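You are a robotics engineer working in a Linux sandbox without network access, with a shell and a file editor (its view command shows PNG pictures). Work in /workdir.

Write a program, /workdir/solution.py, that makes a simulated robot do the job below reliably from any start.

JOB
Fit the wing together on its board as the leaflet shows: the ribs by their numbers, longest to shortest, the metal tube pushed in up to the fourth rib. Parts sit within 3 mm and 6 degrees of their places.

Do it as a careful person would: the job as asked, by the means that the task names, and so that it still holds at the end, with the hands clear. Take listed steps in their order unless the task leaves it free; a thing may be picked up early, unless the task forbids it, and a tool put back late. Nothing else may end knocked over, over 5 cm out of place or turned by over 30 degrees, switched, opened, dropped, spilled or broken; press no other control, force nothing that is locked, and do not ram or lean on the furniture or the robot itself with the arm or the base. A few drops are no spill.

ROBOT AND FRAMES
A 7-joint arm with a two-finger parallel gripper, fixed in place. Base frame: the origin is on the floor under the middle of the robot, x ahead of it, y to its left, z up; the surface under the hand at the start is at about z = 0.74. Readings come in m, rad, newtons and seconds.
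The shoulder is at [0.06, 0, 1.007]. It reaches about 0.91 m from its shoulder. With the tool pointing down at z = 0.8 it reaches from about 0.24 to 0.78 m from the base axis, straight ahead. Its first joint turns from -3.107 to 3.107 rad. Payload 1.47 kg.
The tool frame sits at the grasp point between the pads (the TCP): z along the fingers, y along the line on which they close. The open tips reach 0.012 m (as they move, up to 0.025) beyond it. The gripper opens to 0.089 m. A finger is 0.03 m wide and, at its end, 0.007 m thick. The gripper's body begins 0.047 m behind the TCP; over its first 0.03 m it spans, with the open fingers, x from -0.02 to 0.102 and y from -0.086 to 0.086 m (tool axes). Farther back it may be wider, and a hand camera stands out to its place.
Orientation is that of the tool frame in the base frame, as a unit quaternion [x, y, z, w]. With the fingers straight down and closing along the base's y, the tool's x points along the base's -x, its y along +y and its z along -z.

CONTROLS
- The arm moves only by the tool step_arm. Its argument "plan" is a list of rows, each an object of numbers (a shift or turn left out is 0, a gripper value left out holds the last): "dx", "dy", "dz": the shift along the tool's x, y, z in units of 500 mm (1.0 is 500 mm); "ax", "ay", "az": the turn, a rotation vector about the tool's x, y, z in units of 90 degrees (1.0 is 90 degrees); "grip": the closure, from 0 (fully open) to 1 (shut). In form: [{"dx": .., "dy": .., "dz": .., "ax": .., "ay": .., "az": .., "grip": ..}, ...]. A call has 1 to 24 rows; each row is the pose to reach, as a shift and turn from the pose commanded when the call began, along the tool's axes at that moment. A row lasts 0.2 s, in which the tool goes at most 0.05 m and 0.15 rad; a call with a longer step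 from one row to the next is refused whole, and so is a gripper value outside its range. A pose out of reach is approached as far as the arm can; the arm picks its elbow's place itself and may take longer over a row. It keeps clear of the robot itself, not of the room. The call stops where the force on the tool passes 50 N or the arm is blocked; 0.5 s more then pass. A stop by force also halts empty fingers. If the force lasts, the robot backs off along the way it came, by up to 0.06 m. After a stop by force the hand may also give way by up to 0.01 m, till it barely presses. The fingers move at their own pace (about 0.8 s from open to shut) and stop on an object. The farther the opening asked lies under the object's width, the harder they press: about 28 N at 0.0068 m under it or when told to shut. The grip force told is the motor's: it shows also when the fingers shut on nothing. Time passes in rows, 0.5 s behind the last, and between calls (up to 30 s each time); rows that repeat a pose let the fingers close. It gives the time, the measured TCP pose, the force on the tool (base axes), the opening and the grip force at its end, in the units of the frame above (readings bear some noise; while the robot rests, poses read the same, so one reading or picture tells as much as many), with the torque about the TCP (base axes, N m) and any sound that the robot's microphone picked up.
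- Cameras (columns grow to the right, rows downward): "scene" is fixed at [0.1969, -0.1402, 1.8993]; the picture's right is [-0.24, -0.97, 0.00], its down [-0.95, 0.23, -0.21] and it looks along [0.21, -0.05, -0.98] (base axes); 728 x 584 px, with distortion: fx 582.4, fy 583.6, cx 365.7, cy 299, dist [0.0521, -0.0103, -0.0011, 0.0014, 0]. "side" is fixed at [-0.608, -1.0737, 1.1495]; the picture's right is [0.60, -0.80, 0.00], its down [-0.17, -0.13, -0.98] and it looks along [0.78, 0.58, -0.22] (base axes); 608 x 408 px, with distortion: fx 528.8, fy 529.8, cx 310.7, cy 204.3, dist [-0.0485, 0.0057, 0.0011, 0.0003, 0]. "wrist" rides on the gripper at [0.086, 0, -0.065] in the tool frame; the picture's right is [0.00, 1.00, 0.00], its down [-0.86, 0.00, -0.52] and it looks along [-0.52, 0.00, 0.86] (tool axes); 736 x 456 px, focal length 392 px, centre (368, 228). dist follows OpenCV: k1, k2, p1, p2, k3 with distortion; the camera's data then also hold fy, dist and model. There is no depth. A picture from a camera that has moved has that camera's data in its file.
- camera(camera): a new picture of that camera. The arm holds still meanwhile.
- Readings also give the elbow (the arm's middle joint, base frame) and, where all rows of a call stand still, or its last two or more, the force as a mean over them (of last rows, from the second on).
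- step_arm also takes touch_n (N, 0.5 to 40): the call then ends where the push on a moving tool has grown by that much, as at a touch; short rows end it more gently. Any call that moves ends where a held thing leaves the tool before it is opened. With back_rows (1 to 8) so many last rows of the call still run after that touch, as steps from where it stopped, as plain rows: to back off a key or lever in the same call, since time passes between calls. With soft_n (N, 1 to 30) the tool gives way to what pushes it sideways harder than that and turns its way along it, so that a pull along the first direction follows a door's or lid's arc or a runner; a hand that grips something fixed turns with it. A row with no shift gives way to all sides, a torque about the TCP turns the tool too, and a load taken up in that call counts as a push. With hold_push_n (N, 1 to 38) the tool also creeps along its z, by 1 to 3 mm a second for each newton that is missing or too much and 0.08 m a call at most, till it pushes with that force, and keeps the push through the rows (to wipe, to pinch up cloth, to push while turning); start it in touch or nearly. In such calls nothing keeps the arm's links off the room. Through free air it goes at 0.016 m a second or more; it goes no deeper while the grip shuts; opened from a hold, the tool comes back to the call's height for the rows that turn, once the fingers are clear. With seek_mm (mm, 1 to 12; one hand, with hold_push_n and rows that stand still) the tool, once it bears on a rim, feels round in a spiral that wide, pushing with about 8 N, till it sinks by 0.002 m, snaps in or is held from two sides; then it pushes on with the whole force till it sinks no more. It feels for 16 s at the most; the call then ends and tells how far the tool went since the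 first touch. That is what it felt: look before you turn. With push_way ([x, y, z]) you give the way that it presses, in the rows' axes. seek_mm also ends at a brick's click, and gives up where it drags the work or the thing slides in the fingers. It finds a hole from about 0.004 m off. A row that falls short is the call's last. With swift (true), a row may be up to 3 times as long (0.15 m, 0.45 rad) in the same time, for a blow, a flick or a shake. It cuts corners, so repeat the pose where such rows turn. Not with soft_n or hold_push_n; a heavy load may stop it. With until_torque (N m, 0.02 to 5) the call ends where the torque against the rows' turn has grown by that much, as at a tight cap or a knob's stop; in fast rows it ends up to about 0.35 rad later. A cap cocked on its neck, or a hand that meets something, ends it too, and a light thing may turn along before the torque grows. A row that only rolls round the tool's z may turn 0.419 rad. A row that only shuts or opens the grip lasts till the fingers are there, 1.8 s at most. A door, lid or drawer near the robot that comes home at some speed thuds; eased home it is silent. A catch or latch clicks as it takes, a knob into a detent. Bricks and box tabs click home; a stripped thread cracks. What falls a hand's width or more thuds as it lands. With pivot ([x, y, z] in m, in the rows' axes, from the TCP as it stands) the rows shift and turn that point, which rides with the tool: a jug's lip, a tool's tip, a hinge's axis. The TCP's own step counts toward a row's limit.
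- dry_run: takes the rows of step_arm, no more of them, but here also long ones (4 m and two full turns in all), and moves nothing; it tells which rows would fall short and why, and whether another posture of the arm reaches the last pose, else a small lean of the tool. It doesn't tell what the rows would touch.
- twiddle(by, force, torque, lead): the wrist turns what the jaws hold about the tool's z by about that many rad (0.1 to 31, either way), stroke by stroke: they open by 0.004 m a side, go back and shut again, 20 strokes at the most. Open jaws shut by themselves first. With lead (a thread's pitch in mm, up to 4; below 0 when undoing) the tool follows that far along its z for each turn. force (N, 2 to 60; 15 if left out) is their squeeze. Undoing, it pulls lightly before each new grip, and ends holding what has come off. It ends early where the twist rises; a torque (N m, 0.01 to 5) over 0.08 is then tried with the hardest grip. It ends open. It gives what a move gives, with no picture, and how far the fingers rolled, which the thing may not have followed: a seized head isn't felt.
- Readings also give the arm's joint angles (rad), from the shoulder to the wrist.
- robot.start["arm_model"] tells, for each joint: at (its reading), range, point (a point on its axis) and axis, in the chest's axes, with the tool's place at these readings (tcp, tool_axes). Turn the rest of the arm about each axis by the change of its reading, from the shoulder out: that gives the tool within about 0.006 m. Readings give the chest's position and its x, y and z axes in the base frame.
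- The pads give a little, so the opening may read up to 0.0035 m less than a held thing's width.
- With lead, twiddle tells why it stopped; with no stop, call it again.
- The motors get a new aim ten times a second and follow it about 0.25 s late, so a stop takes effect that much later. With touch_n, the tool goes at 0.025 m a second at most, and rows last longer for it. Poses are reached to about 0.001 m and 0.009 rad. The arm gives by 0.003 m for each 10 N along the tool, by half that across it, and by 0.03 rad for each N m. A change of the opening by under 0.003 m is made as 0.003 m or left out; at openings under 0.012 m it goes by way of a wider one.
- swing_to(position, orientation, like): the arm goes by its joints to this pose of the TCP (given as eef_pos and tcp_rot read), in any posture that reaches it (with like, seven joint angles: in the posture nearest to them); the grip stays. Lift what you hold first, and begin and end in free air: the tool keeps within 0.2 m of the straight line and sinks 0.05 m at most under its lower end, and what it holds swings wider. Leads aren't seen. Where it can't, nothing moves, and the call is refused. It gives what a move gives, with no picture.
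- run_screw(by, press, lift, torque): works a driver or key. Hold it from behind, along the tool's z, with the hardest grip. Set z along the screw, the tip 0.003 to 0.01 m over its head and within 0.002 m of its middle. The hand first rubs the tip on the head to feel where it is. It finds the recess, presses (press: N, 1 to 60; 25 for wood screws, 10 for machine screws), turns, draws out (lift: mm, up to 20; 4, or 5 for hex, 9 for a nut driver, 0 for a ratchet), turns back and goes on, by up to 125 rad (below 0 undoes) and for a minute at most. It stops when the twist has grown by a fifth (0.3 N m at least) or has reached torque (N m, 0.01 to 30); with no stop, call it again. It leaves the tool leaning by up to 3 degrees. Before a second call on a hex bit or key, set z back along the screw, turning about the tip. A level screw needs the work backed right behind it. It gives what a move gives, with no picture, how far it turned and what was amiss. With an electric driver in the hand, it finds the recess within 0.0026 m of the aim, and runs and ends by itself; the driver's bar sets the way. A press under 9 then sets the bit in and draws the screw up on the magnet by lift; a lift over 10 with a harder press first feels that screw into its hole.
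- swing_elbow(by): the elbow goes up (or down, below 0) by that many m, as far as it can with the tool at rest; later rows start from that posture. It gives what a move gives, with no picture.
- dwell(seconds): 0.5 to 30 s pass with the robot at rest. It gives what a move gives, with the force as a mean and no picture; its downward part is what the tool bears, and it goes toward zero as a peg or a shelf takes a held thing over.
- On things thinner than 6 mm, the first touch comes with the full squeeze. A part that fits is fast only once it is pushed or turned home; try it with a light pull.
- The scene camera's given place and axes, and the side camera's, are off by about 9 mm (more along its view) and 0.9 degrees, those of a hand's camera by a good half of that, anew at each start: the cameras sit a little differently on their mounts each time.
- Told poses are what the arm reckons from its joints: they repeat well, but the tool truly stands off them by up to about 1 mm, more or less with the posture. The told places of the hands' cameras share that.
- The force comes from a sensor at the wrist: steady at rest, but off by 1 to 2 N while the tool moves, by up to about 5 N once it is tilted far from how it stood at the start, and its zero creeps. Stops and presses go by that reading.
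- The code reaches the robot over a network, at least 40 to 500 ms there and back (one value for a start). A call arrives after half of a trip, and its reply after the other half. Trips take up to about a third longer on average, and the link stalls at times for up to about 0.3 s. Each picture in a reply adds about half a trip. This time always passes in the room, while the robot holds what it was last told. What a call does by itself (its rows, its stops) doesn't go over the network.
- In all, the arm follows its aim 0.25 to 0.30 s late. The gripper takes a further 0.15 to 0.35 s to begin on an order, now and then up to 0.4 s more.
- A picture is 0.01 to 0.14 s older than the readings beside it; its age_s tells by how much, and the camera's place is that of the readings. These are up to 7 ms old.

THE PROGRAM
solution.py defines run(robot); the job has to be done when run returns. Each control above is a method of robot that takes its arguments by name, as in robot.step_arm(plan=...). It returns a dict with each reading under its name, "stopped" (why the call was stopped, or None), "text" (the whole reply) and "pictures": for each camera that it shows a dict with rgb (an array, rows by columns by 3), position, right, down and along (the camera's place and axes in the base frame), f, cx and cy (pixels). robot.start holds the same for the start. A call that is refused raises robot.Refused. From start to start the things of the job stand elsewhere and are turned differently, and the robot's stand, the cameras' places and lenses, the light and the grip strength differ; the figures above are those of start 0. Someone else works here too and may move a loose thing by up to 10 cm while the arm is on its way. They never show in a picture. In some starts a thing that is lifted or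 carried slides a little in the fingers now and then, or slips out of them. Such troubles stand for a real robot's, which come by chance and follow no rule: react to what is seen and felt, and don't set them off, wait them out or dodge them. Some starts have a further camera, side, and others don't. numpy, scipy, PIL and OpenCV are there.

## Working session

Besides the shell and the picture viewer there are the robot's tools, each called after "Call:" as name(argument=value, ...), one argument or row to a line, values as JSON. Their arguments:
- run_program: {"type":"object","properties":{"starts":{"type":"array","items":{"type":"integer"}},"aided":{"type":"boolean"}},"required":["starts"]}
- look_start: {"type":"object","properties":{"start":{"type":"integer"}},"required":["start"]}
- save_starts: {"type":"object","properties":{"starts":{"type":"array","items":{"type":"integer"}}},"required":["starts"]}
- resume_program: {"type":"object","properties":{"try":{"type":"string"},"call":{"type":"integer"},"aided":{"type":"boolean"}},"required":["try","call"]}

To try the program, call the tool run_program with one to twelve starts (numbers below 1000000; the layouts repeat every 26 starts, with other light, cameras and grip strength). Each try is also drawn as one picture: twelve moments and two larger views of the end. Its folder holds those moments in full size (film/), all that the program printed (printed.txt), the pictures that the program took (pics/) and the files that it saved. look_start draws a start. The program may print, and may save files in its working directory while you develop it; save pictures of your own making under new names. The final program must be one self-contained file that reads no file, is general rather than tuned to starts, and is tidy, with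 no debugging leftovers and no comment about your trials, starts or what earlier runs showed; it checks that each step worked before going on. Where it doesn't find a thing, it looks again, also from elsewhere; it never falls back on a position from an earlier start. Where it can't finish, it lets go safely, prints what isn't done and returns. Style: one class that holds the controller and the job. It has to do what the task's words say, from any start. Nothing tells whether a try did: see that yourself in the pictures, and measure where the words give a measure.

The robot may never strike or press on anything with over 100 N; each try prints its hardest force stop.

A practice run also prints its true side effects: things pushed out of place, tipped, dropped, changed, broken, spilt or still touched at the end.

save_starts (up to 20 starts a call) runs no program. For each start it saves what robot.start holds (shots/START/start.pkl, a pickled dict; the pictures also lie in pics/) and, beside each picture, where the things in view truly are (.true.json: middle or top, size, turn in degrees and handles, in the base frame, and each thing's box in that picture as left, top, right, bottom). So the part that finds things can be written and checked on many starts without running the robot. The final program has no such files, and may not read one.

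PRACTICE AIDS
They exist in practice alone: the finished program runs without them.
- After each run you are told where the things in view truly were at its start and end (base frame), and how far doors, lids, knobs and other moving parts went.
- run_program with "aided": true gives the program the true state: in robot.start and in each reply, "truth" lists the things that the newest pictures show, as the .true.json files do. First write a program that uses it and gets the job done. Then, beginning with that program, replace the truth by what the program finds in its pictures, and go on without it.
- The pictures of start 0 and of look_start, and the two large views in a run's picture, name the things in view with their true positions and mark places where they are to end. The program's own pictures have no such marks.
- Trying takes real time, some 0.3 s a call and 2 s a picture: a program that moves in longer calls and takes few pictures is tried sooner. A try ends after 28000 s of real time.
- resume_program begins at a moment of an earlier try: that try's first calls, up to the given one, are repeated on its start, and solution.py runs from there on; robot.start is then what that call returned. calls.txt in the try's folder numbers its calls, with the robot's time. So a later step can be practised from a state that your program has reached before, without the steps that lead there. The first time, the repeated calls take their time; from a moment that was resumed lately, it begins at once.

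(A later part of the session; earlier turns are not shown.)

View /workdir/v/a.png

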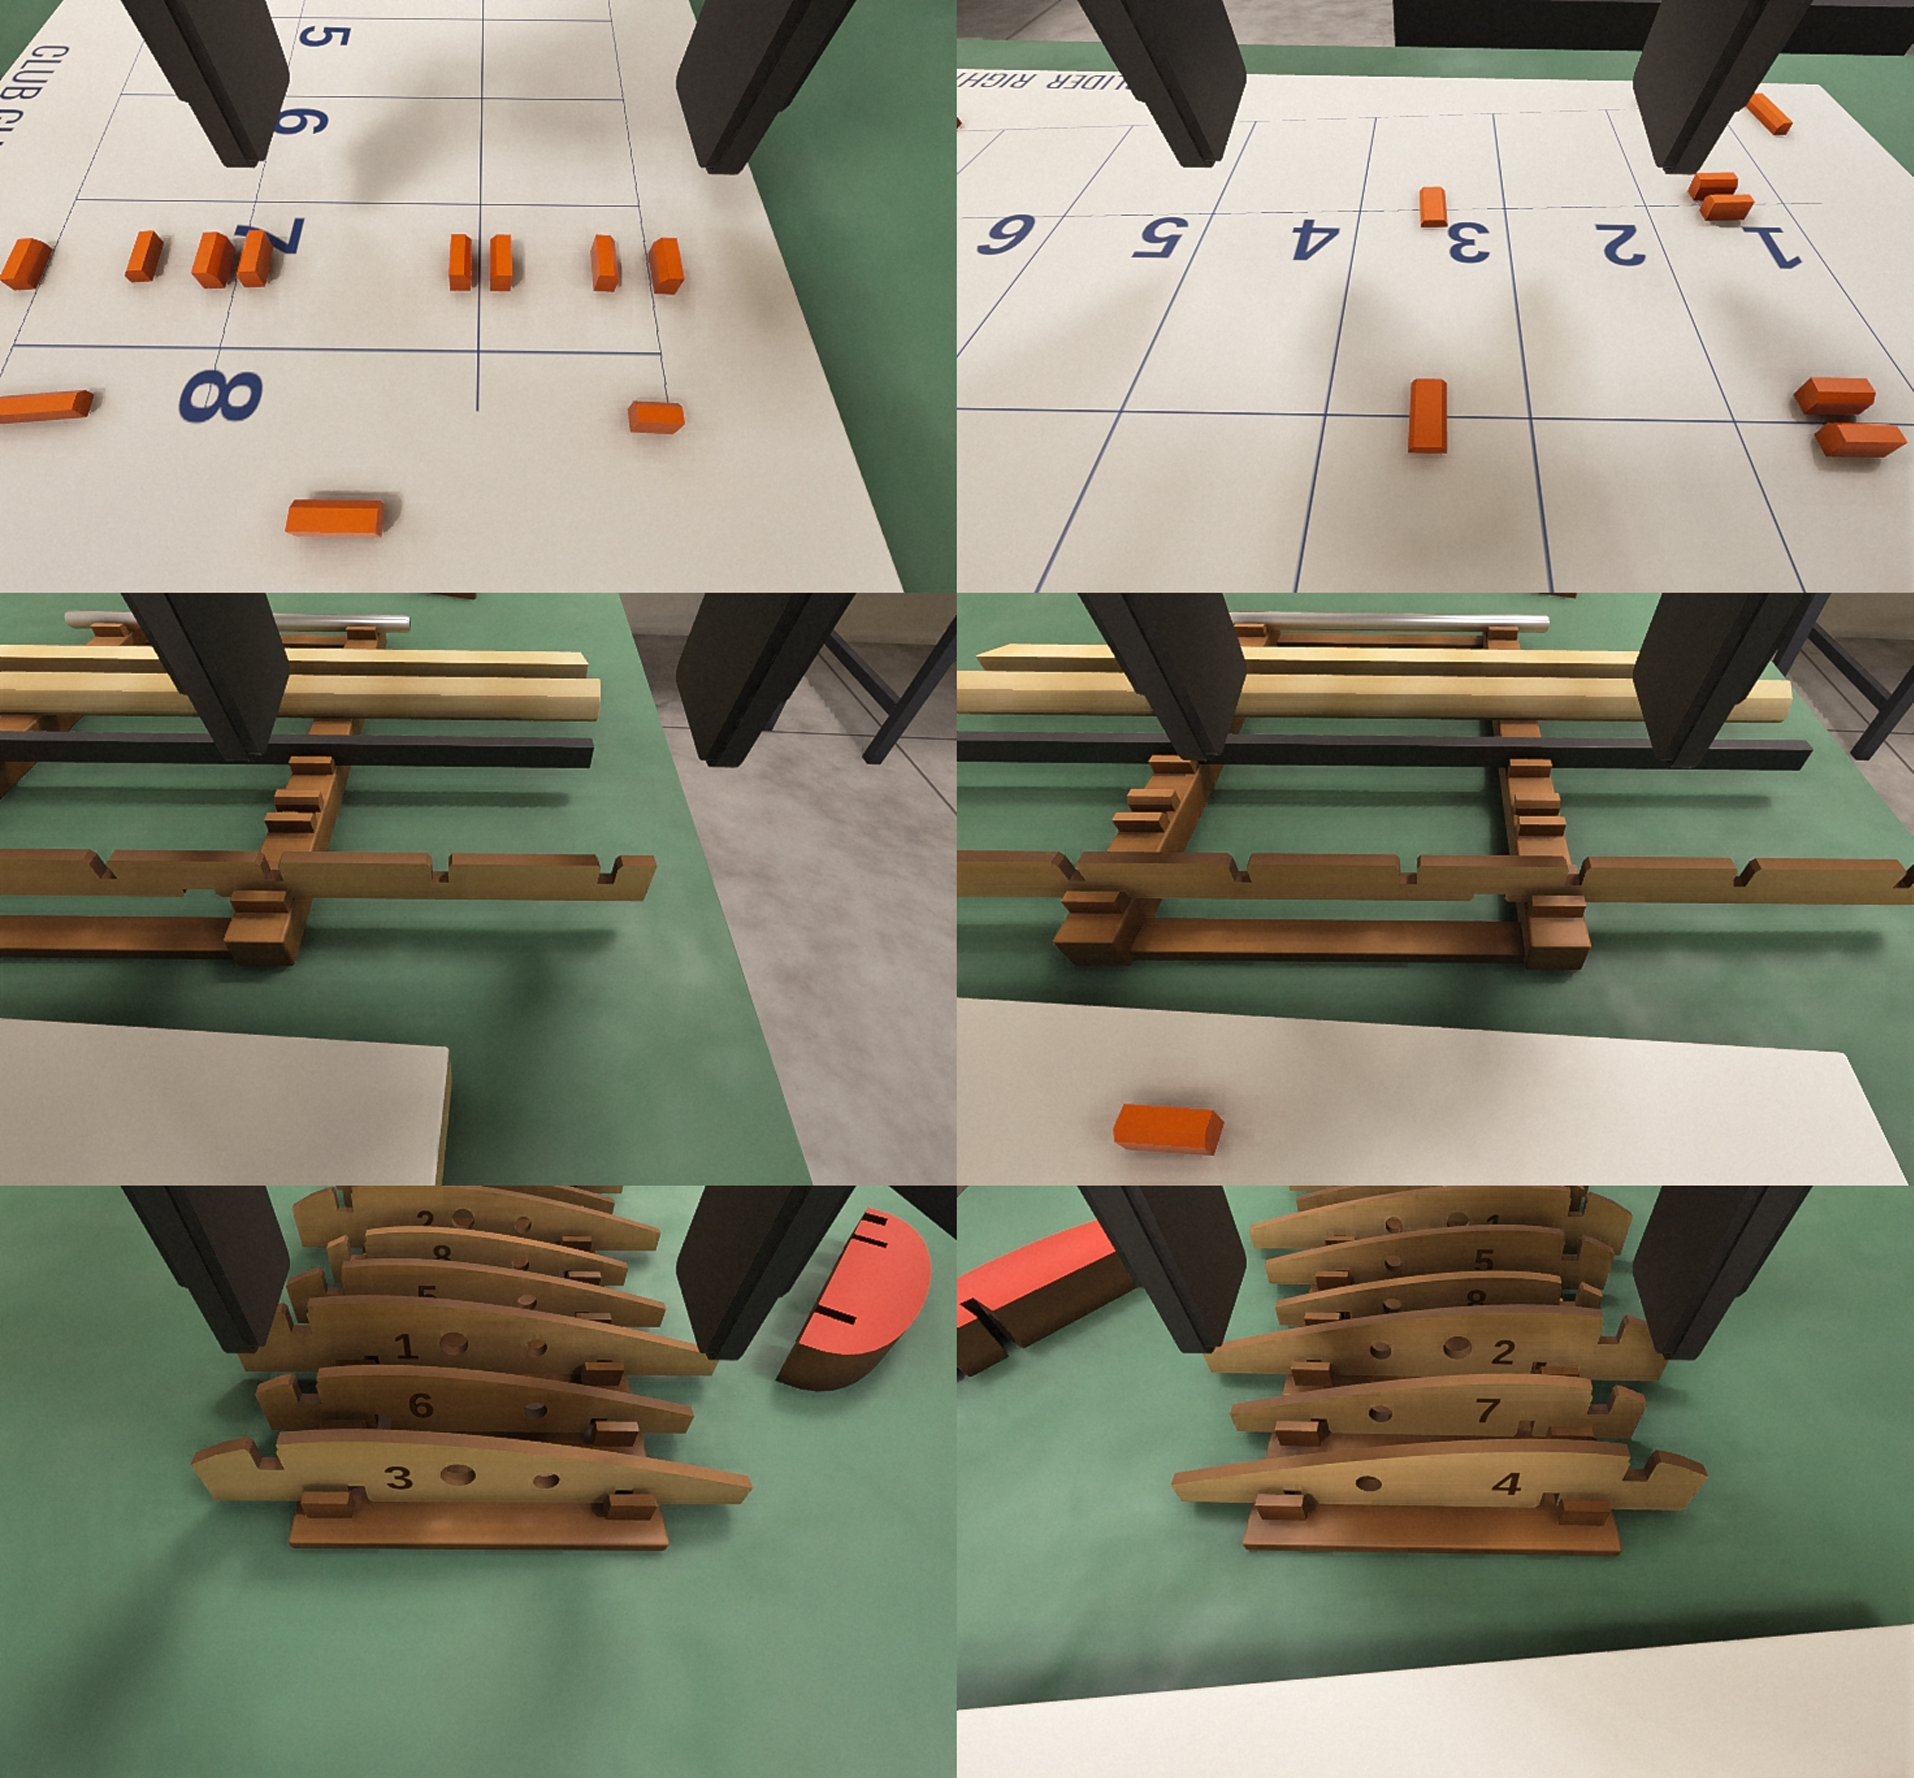

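```bash
cd /workdir; cat > cal.py <<'E'
import pickle,cv2,numpy as np,sys
from scipy.spatial.transform import Rotation as Rot
from scipy.optimize import least_squares
from scipy.ndimage import map_coordinates
from types import SimpleNamespace as NS
def load(run,n):
    r=pickle.load(open(f'runs/{run}/{n}.pkl','rb'));p=r['pictures']['wrist']
    M=np.array([p['right'],p['down'],p['along']]).T;U,_,V=np.linalg.svd(M);M=U@V
    return NS(name=n,rgb=p['rgb'],o=np.array(p['position'])*1000,M=M,f=p['f'],c=np.array([p['cx'],p['cy']]),last=r.get('last'))
def cam(v,m):
    return v.o+v.M@m[:3], v.M@Rot.from_rotvec(m[3:6]/1000).as_matrix()
def proj(v,m,P,f=None):
    o,M=cam(v,m);q=(P-o)@M;return q[:,:2]/q[:,2:]*(f or v.f)+v.c-0.5
def bw(b,P):
    return P@Rot.from_euler('z',b[3]/1000).as_matrix().T+b[:3]
ch=lambda u:190-6*(u+159)/44
def lines():
    L=[]
    for i in range(8):
        u=-159+44*i;L.append(((u,40+.28*ch(u)),(u,40-.72*ch(u))))
    for k in (0,-.4,.28,-.72):L.append(((-170,40+k*ch(-170)),(160,40+k*ch(160))))
    P=[];T=[];I=[]
    for j,(a,b) in enumerate(L):
        a=np.array([*a,0.]);b=np.array([*b,0.]);n=int(np.linalg.norm(b-a)/3)
        for t in (np.arange(n)+.5)/n:P.append(a+(b-a)*t);T.append((b-a)/np.linalg.norm(b-a));I.append(j)
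    return np.array(P),np.array(T),np.array(I)
LP,LT,LI=lines()
def measure(v,m,b,R,f=None):
    x=proj(v,m,bw(b,LP),f);t=proj(v,m,bw(b,LP+LT),f)-x;t/=np.linalg.norm(t,axis=1)[:,None];n=np.c_[-t[:,1],t[:,0]]
    o,M=cam(v,m);ok=(x[:,0]>R+8)&(x[:,0]<728-R)&(x[:,1]>R+8)&(x[:,1]<448-R)&((bw(b,LP)-o)@M[:,2]>30)
    s=np.arange(-R-4,R+4.01,.5);g=v.rgb.astype(np.float32).mean(2)
    pr=np.mean([map_coordinates(g,[(x+t*k)[:,1:]+n[:,1:]*s,(x+t*k)[:,:1]+n[:,:1]*s],order=1,mode='nearest') for k in range(-3,4)],0)
    d=np.minimum(pr[:,:-14],pr[:,14:])-pr[:,7:-7];k=d[:,1:-1].argmax(1)+1;r=np.arange(len(k))
    w=np.stack([np.clip((pr[r,k]+pr[r,k+14])/2-pr[r,k+7+j],0,None) for j in range(-5,6)],1)
    off=s[k+7]+(w*np.arange(-5,6)*.5).sum(1)/(w.sum(1)+1e-6)
    ok&=(d[r,k]>8)&(np.abs(pr[r,k]-pr[r,k+14])<12)&(pr[r,k]>120)
    return np.where(ok)[0],(x+n*off[:,None])[ok],n[ok]
def solve(V,b0,freef=False):
    x=np.r_[np.zeros(6),b0,392.3]
    for R in (22,14,8,4,3,3):
        ms=[measure(v,x[:6],x[6:10],R,x[10]) for v in V]
        def res(x):
            return np.concatenate([((proj(v,x[:6],bw(x[6:10],LP[i]),x[10])-y)*n).sum(1) for v,(i,y,n) in zip(V,ms)]+[[(x[10]-392.3)*(0 if freef else 100)]])
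        x=least_squares(res,x,loss='cauchy',f_scale=max(R/5,1)).x
    print('mount',x[:6].round(2),'board',x[6:10].round(2),'f',x[10].round(2))
    return x,ms
if __name__=='__main__':
  for run,names,b0 in (('007_start0','b0 b1 b2 b3 b4 b5 b5a b5b b6 b7 b7a b7b b7c b8 b9 b10',(425,-150,760,-1570.8)),('006_start11','b0 b1 b2 b3 b4 b5 b6 b7 b8 b9 b10',(425,-50,760,-1570.8))):
    V=[load(run,n) for n in names.split()]
    solve(V,b0,True)
    x,ms=solve(V,b0);np.save(f'cal_{run}.npy',x)
    for v,(i,y,n) in zip(V,ms):
        r0=((proj(v,x[:6],bw(x[6:10],LP[i]))-y)*n).sum(1)
        f=lambda b:((proj(v,x[:6],bw(b,LP[i]))-y)*n).sum(1)
        s=least_squares(f,x[6:10],loss='cauchy',f_scale=.5)
        g=lambda m:((proj(v,m,bw(x[6:10],LP[i]))-y)*n).sum(1)
        s2=least_squares(g,x[:6],loss='cauchy',f_scale=.5)
        print(v.name,len(i),np.median(abs(r0)).round(2),np.median(abs(s.fun)).round(2),(s.x-x[6:10]).round(2),np.median(abs(s2.fun)).round(2),(s2.x-x[:6]).round(1),v.last['joint angles'])
E
python3 cal.py
```

```text
mount [  0.48  -3.44  -1.39  -1.61  -1.69 -13.4 ] board [  425.1   -149.33   760.76 -1570.46] f 391.79
mount [  0.49  -3.54  -1.5   -1.85  -1.71 -13.38] board [  425.1   -149.33   760.64 -1570.47] f 392.3
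b0 782 0.17 0.16 [-0.17  0.05 -0.16 -0.07] 0.16 [ 0.1 -0.8 -0.2 -2.2 -0.3 -0.1] [-0.34, -0.452, -0.113, 2.649, 0.169, 0.635, -0.569]
b1 760 0.23 0.17 [-0.23 -0.    0.05  0.54] 0.16 [-0.1 -0.7 -0.1 -1.8  0.2  0.5] [-0.34, -0.03, 0.0, 2.171, 0.0, 1.002, -0.34]
b2 534 0.22 0.2 [-0.04 -0.11 -0.05 -0.18] 0.14 [ 0.1 -0.6 -0.1 -3.  -1.1 -0.1] [-0.19, -0.37, 0.119, 2.85, 0.161, 0.4, -0.213]
b3 482 0.33 0.14 [ 0.03  0.25 -0.11  0.07] 0.13 [ 0.2 -0.2 -0.1 -1.4  0.2 -0.1] [-0.311, -0.026, -0.386, 2.48, 0.326, 0.503, -0.97]
b4 317 0.22 0.15 [ 0.02 -0.19  0.17  0.17] 0.11 [0.  0.3 0.1 1.8 0.1 0. ] [-0.131, 0.325, -0.442, 2.185, 0.215, 0.677, 0.848]
b5 289 0.43 0.19 [ 0.36 -0.11 -0.06 -1.04] 0.11 [ 0.4  0.4 -0.1  2.5 -0.9 -0.8] [-0.152, 0.133, -0.513, 2.443, 0.131, 0.586, 0.803]
b5a 240 0.33 0.1 [ 0.11  0.01  0.11 -0.63] 0.1 [ 0.1  0.1  0.1  1.2  0.5 -0.4] [0.152, 0.077, -0.218, 2.459, 0.319, 0.644, 1.243]
b5b 206 0.28 0.11 [ 0.19 -0.08  0.05 -0.28] 0.09 [ 0.5  0.2  0.2  1.5 -2.1 -1.1] [0.112, -0.248, -0.216, 2.805, 0.213, 0.609, 1.302]
b6 802 0.22 0.2 [-0.22  0.08  0.22 -0.3 ] 0.2 [-0.   0.5  0.1  1.7 -0.5 -0.4] [-0.155, -0.302, -0.152, 2.304, -0.339, 1.079, 1.421]
b7 454 0.22 0.22 [-0.   -0.09  0.07  0.26] 0.22 [-0.3 -0.4  0.1 -2.3  0.9  0.7] [0.045, 0.066, -0.297, 2.435, -0.031, 0.815, -0.232]
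b7a 221 0.47 0.13 [-0.01 -0.25 -0.   -0.27] 0.13 [-0.6 -0.4 -0.2 -3.   2.8  1. ] [-0.272, 0.368, -0.433, 2.061, 0.054, 0.881, -0.728]
b7b 287 0.42 0.08 [-0.13 -0.25  0.24  0.64] 0.1 [-0.3 -0.5  0.4 -2.2  0.1  0. ] [-0.25, 0.543, -0.408, 1.796, 0.127, 0.99, -0.696]
b7c 324 0.18 0.11 [-0.09 -0.16 -0.14  0.8 ] 0.13 [ 0.1 -0.2 -0.3 -0.8 -1.3  0.3] [0.236, 0.23, -0.206, 2.217, 0.065, 0.871, -0.01]
b8 595 0.46 0.13 [-0.07 -0.17 -0.53 -0.1 ] 0.11 [ 0.3  0.  -0.5 -0.6 -1.2 -0.5] [0.175, -0.18, -0.227, 2.576, -0.063, 0.742, -1.576]
b9 295 0.26 0.2 [ 0.2   0.04 -0.13 -0.35] 0.16 [ 0.2  0.5 -0.1  2.2 -1.9 -0.9] [-0.084, 0.098, -0.536, 2.283, 0.072, 0.78, -2.236]
b10 733 0.17 0.14 [-0.05  0.11 -0.08  0.21] 0.14 [ 0.6 -0.  -0.  -0.4 -1.8 -0.3] [0.087, -0.267, -0.449, 2.304, 0.056, 1.136, -1.944]
mount [  2.34  -4.23 -14.98   6.09  -5.28   7.21] board [  425.26   -50.65   760.32 -1571.84] f 392.84
mount [  2.33  -4.21 -14.68   6.18  -5.27   7.22] board [  425.26   -50.65   760.35 -1571.85] f 392.3
b0 747 0.25 0.18 [ 0.26 -0.04  0.23 -0.17] 0.18 [-0.2 -0.7  0.3 -2.8  0.5 -0.2] [-0.126, -0.733, -0.051, 2.829, 0.066, 0.62, -0.211]
b1 711 0.17 0.18 [-0.04  0.13  0.06  0.14] 0.16 [ 0.2 -0.7  0.1 -2.2 -0.2  0.1] [-0.127, -0.091, 0.012, 2.19, -0.002, 1.044, -0.108]
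b2 618 0.23 0.19 [0.01 0.14 0.18 0.02] 0.16 [ 0.1 -0.5  0.2 -2.4  0.3  0.2] [-0.012, -0.466, 0.248, 3.032, 0.075, 0.141, 0.166]
b3 568 0.33 0.21 [-0.08 -0.27  0.01  0.03] 0.17 [-0.6 -0.4 -0.2 -1.7  1.6 -0. ] [0.047, -0.377, -0.585, 2.909, 0.072, 0.176, -0.607]
b4 543 0.25 0.13 [ 0.17 -0.22  0.11  0.41] 0.11 [-0.1  0.4  0.1  1.1  1.3  1. ] [-0.318, -0.052, -0.096, 2.449, -0.005, 0.749, 0.82]
b5 405 0.19 0.2 [-0.02 -0.1   0.19  0.36] 0.19 [-0.2  0.7  0.3  3.4  0.7  0.7] [-0.108, -0.173, 0.215, 2.574, 0.058, 0.735, 1.637]
b6 787 0.17 0.17 [-0.11  0.06  0.36 -0.38] 0.16 [ 0.1  0.8  0.2  2.6 -0.5 -0.4] [-0.239, -0.37, 0.162, 2.36, -0.222, 1.136, 1.585]
b7 708 0.18 0.17 [-0.18  0.09  0.14  0.08] 0.16 [ 0.2 -0.9  0.1 -2.3 -0.2  0. ] [0.089, -0.346, -0.213, 2.454, -0.066, 0.855, -0.077]
b8 609 0.18 0.15 [ 0.03 -0.17 -0.18 -0.23] 0.11 [ 0.6 -0.1 -0.2 -0.  -2.6 -1. ] [0.426, -0.159, -0.26, 2.559, -0.052, 0.742, -1.36]
b9 390 0.19 0.16 [-0.03 -0.07 -0.12 -0.08] 0.12 [ 0.6  0.2 -0.2  1.2 -2.6 -1. ] [0.197, -0.106, -0.562, 2.491, -0.077, 0.749, -1.871]
b10 806 0.18 0.15 [ 0.06  0.14 -0.04 -0.14] 0.15 [ 0.8  0.4 -0.   0.7 -2.5 -0.8] [0.333, -0.38, -0.489, 2.32, 0.087, 1.197, -1.726]
```

```bash
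cd /workdir; cat > rect.py <<'E'
from cal import *
from PIL import Image
def rect(v,m,O,A,B,ar,br,S,grid=True,step=5,gain=1):
    a=np.arange(ar[0],ar[1],1/S);b=np.arange(br[1],br[0],-1/S)
    P=np.array(O,float)+a[None,:,None]*np.array(A)+b[:,None,None]*np.array(B)
    x=proj(v,m,P.reshape(-1,3)).reshape(len(b),len(a),2).astype(np.float32)
    o=cv2.remap(v.rgb,x[...,0],x[...,1],cv2.INTER_CUBIC)
    o=np.clip(o*float(gain),0,255).astype(np.uint8)
    if grid:
        for t in range(int(np.ceil(ar[0]/step)*step),int(ar[1]),step):
            for w in range(int(np.ceil(br[0]/step)*step),int(br[1]),step):
                cv2.circle(o,(round((t-ar[0])*S),round((br[1]-w)*S)),1,(255,255,255) if t%10 or w%10 else (0,255,255),-1)
            if t%10==0:cv2.putText(o,str(t),(round((t-ar[0])*S)-8,12),0,.42,(255,255,0))
        for w in range(int(np.ceil(br[0]/step)*step),int(br[1]),step):cv2.putText(o,str(w),(1,round((br[1]-w)*S)+4),0,.42,(255,255,0))
    return o
def plane(V,m,c,yaw,ar,br,side):
    def f(x):
        A=np.array([np.cos(x[1]/1000),np.sin(x[1]/1000),0]);N=np.array([-A[1],A[0],0])
        I=[cv2.GaussianBlur(rect(v,m,np.array(c)+N*(x[0]+side),A,[0,0,1],ar,br,3,False).astype(np.float32),(0,0),1.2) for v in V]
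        return np.concatenate([(i/i.mean()-I[0]/I[0].mean()).ravel() for i in I[1:]])
    best=min(((np.abs(f([d,yaw*17.453+e])).mean(),d,yaw*17.453+e) for d in np.arange(-2,2.01,.2) for e in range(-12,13,3)))
    print(best);_,d,y=best
    A=np.array([np.cos(y/1000),np.sin(y/1000),0]);N=np.array([-A[1],A[0],0])
    return np.array(c)+N*(d+side),A
def stack(ims,name):
    w=max(i.shape[1] for i in ims);Image.fromarray(np.vstack([np.pad(i,((0,4),(0,w-i.shape[1]),(0,0))) for i in ims])).save(name)
E
python3 - <<'E'
from rect import *
m=np.load('cal_007_start0.npy')[:6];L=lambda n:load('007_start0',n)
ims=[]
V=[L('r2'),L('r3')];O,A=plane(V,m,(463,291,744.5),-6,(-70,70),(0,22),2)
ims+=[rect(v,m,O,A,[0,0,1],(-78,78),(-3,30),12,gain=1.5) for v in V]
V=[L('r4'),L('r5')];O,A=plane(V,m,(445,110,744.5),-6,(-68,68),(0,22),-2)
ims+=[rect(v,m,O,A,[0,0,1],(-78,78),(-3,30),12,gain=1.5) for v in V]
stack(ims,'v/a.png')
E
```

```text
(np.float32(0.09530803), np.float64(-0.2000000000000004), -92.71799999999999)
(np.float32(0.0814016), np.float64(-0.2000000000000004), -113.71799999999999)
```

View /workdir/v/a.png

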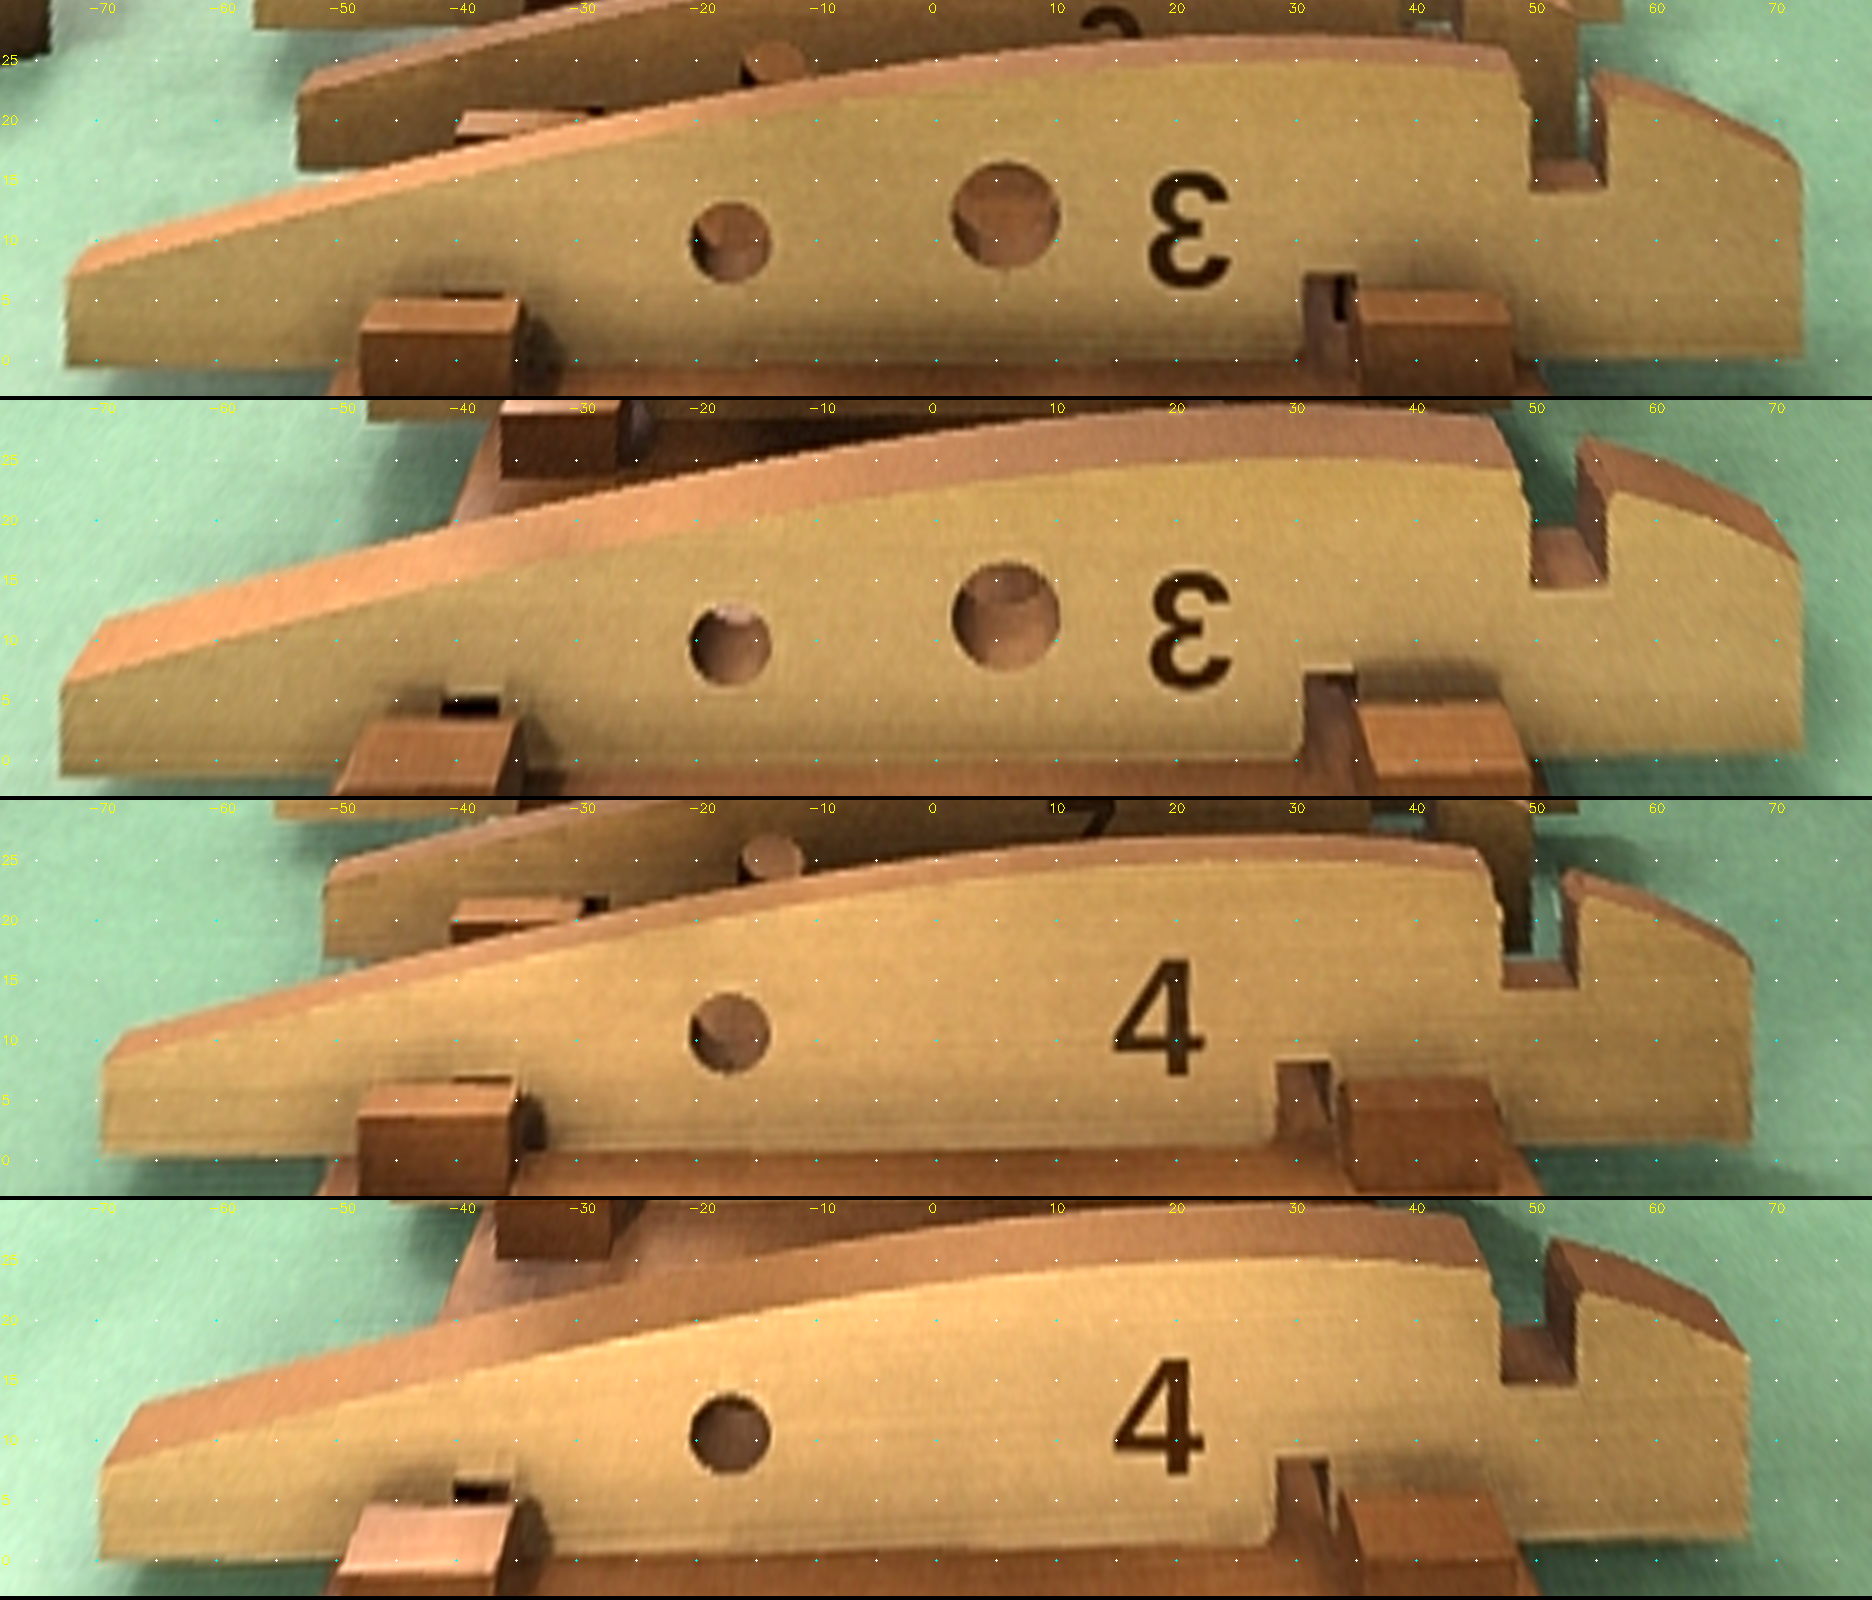

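```bash
cd /workdir; python3 - <<'E'
from rect import *
m=np.load('cal_007_start0.npy')[:6];L=lambda n:load('007_start0',n)
ims=[]
V=[L('s2'),L('s3'),L('s0')];O,A=plane(V,m,(425,-402,752.5),3,(-160,0),(4,14),2)
ims+=[rect(V[0],m,O,A,[0,0,1],(-172,-20),(-3,19),12,gain=1.5),rect(V[1],m,O,A,[0,0,1],(-100,52),(-3,19),12,gain=1.5)]
ims+=[rect(L('s1'),m,O,A,[0,0,1],(22,174),(-3,19),12,gain=1.5)]
N=np.array([-A[1],A[0],0])
e=[]
for n,end in (('s7',167),('s10',-167)):
    e.append(rect(L(n),m,np.array([430,-496,752.5])+A*end,N,[0,0,1],(-58,12),(-4,22),13,step=2))
ims.append(np.hstack(e))
ims.append(np.hstack([rect(L(n),m,np.array([309,217,756.5]),[np.cos(np.radians(49)),np.sin(np.radians(49)),0],[np.cos(np.radians(139)),np.sin(np.radians(139)),0],(-62,62),(-20,20),14) for n in ('t0',)]))
stack(ims,'v/a.png')
im=L('leaf').rgb[::-1,::-1];Image.fromarray(im).save('v/b.png')
E
```

```text
(np.float32(0.09581284), np.float64(1.5999999999999992), 61.358999999999995)
```

View /workdir/v/a.png

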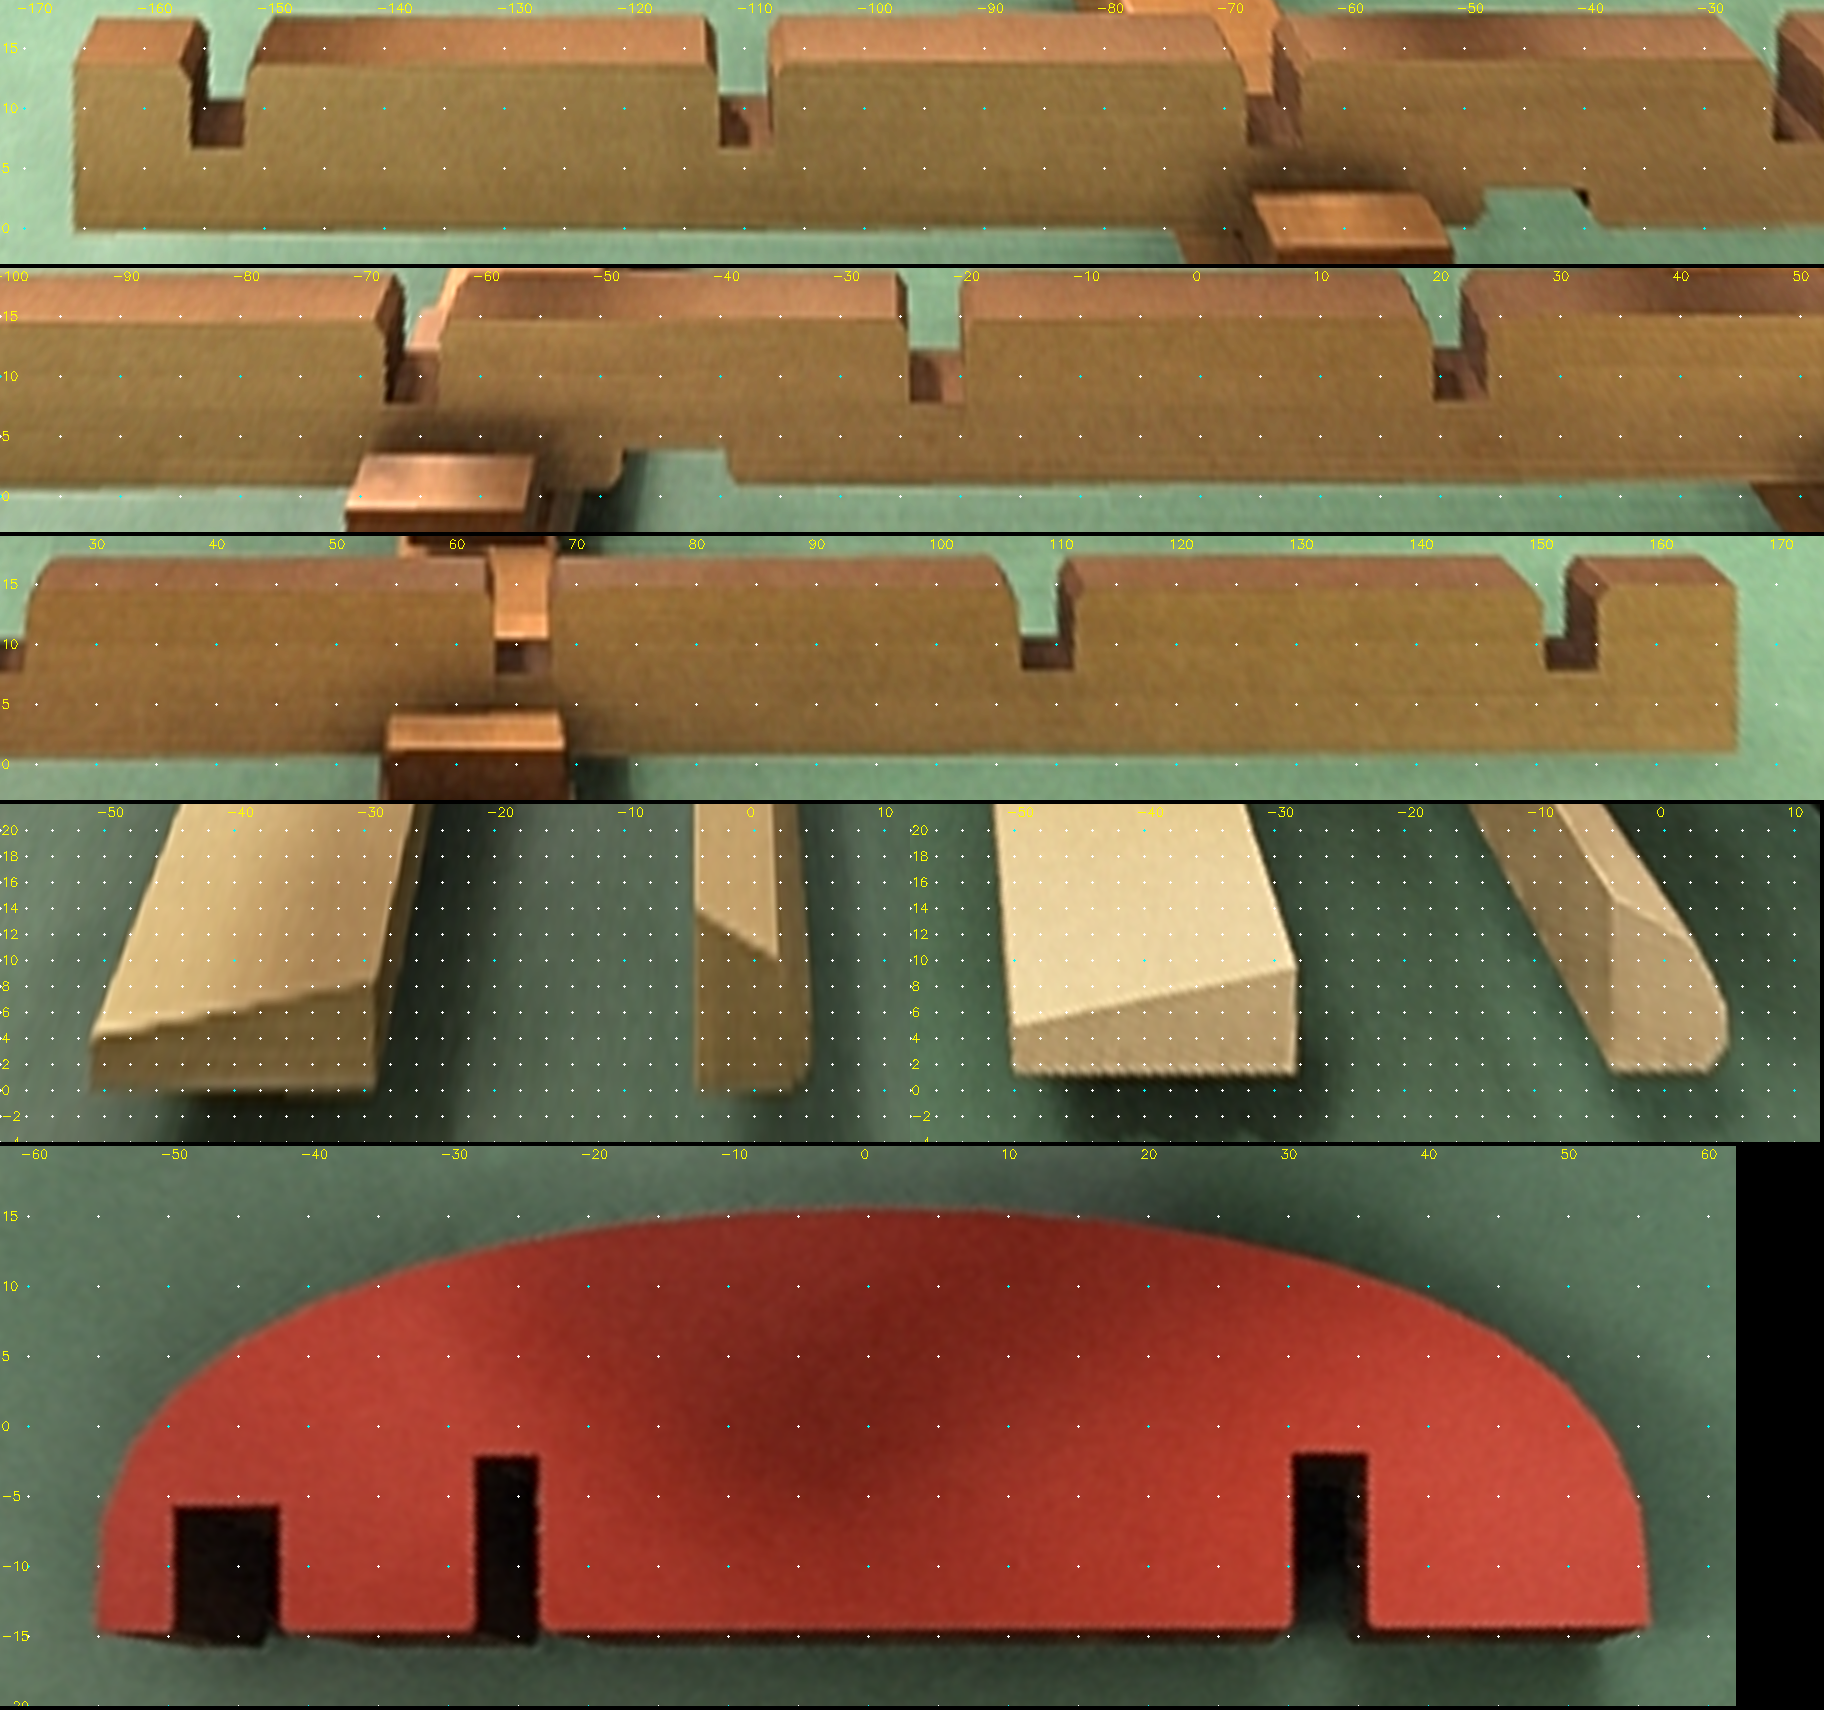

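View /workdir/v/b.png

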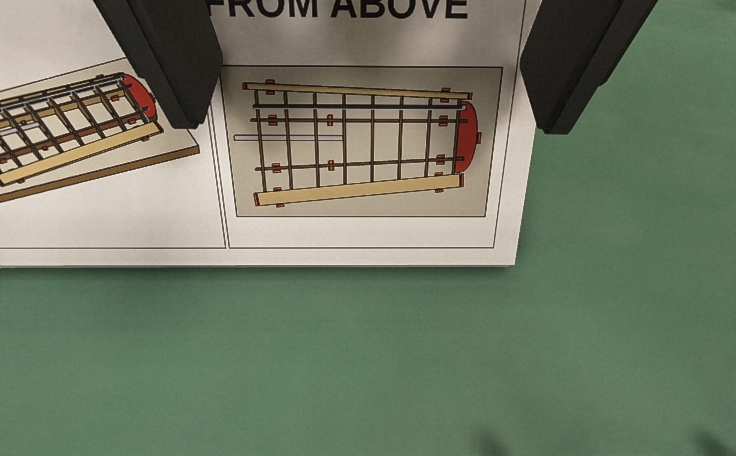

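```bash
cd /workdir; python3 - <<'E'
from rect import *
x=np.load('cal_007_start0.npy');m=x[:6];L=lambda n:load('007_start0',n)
im=L('leaf').rgb[::-1,::-1].copy();g=im[...,1].astype(float)
c=np.array([[221.5,66],[502,68],[485,216],[236.5,215.5]])
# refine the four dark border lines
Ls=[]
for i in range(4):
    a,b=c[i],c[(i+1)%4];t=(b-a)/np.linalg.norm(b-a);n=np.array([-t[1],t[0]]);P=a+(b-a)*np.linspace(.1,.9,60)[:,None];s=np.arange(-2.5,2.51,.1)
    pr=map_coordinates(g,[P[:,1:]+n[1]*s,P[:,:1]+n[0]*s],order=3);Q=P+n*s[pr.argmin(1)][:,None]
    vx,vy,x0,y0=cv2.fitLine(Q.astype(np.float32),cv2.DIST_HUBER,0,.01,.01).ravel();Ls.append(np.cross([x0,y0,1],[x0+vx*50,y0+vy*50,1]))
c=np.array([np.cross(Ls[i-1],Ls[i]) for i in range(4)]);c=c[:,:2]/c[:,2:];print(c)
S=4.4
H=cv2.getPerspectiveTransform(np.float32(c),np.float32([[0,0],[420,0],[420,235],[0,235]])*S)
o=cv2.warpPerspective(im,H,(int(420*S),int(235*S)),flags=cv2.INTER_CUBIC)
for t in range(-205,206,5):
    for w in (68,50,20,5):cv2.circle(o,(round((t+210)*S),round((117.5-w)*S)),1,(0,0,255) if t%10 else (255,0,0),-1)
    if t%20==0:cv2.putText(o,str(t),(round((t+210)*S)-12,26),0,0.45,(255,0,0))
for y in range(-100,101,10):
    cv2.line(o,(0,round((117.5-y)*S)),(12,round((117.5-y)*S)),(255,0,0));cv2.putText(o,str(y),(14,round((117.5-y)*S)+5),0,0.45,(255,0,0))
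ims=[o]
b=x[6:10];U=bw(b,np.array([[1.,0,0]]))[0]-b[:3];Vv=bw(b,np.array([[0,1.,0]]))[0]-b[:3]
ims.append(rect(L('b4'),m,b[:3]+U*133,Vv,[0,0,1],(25,95),(-2,10),26,step=1))
ims.append(np.hstack([rect(L('b7'),m,b[:3]+Vv*48,U,[0,0,1],(-59,-39),(-2,10),26,step=1),rect(L('b7a'),m,b[:3]+Vv*22,U,[0,0,1],(177,195),(-2,10),26,step=1),rect(L('b7b'),m,b[:3]+Vv*81,U,[0,0,1],(157,175),(-2,10),26,step=1)]))
stack(ims,'v/a.png')
E
```

```text
[[218.5013784   65.20819909]
 [502.00419815  66.97402667]
 [484.42330603 216.04582972]
 [236.42625689 215.97733688]]
```

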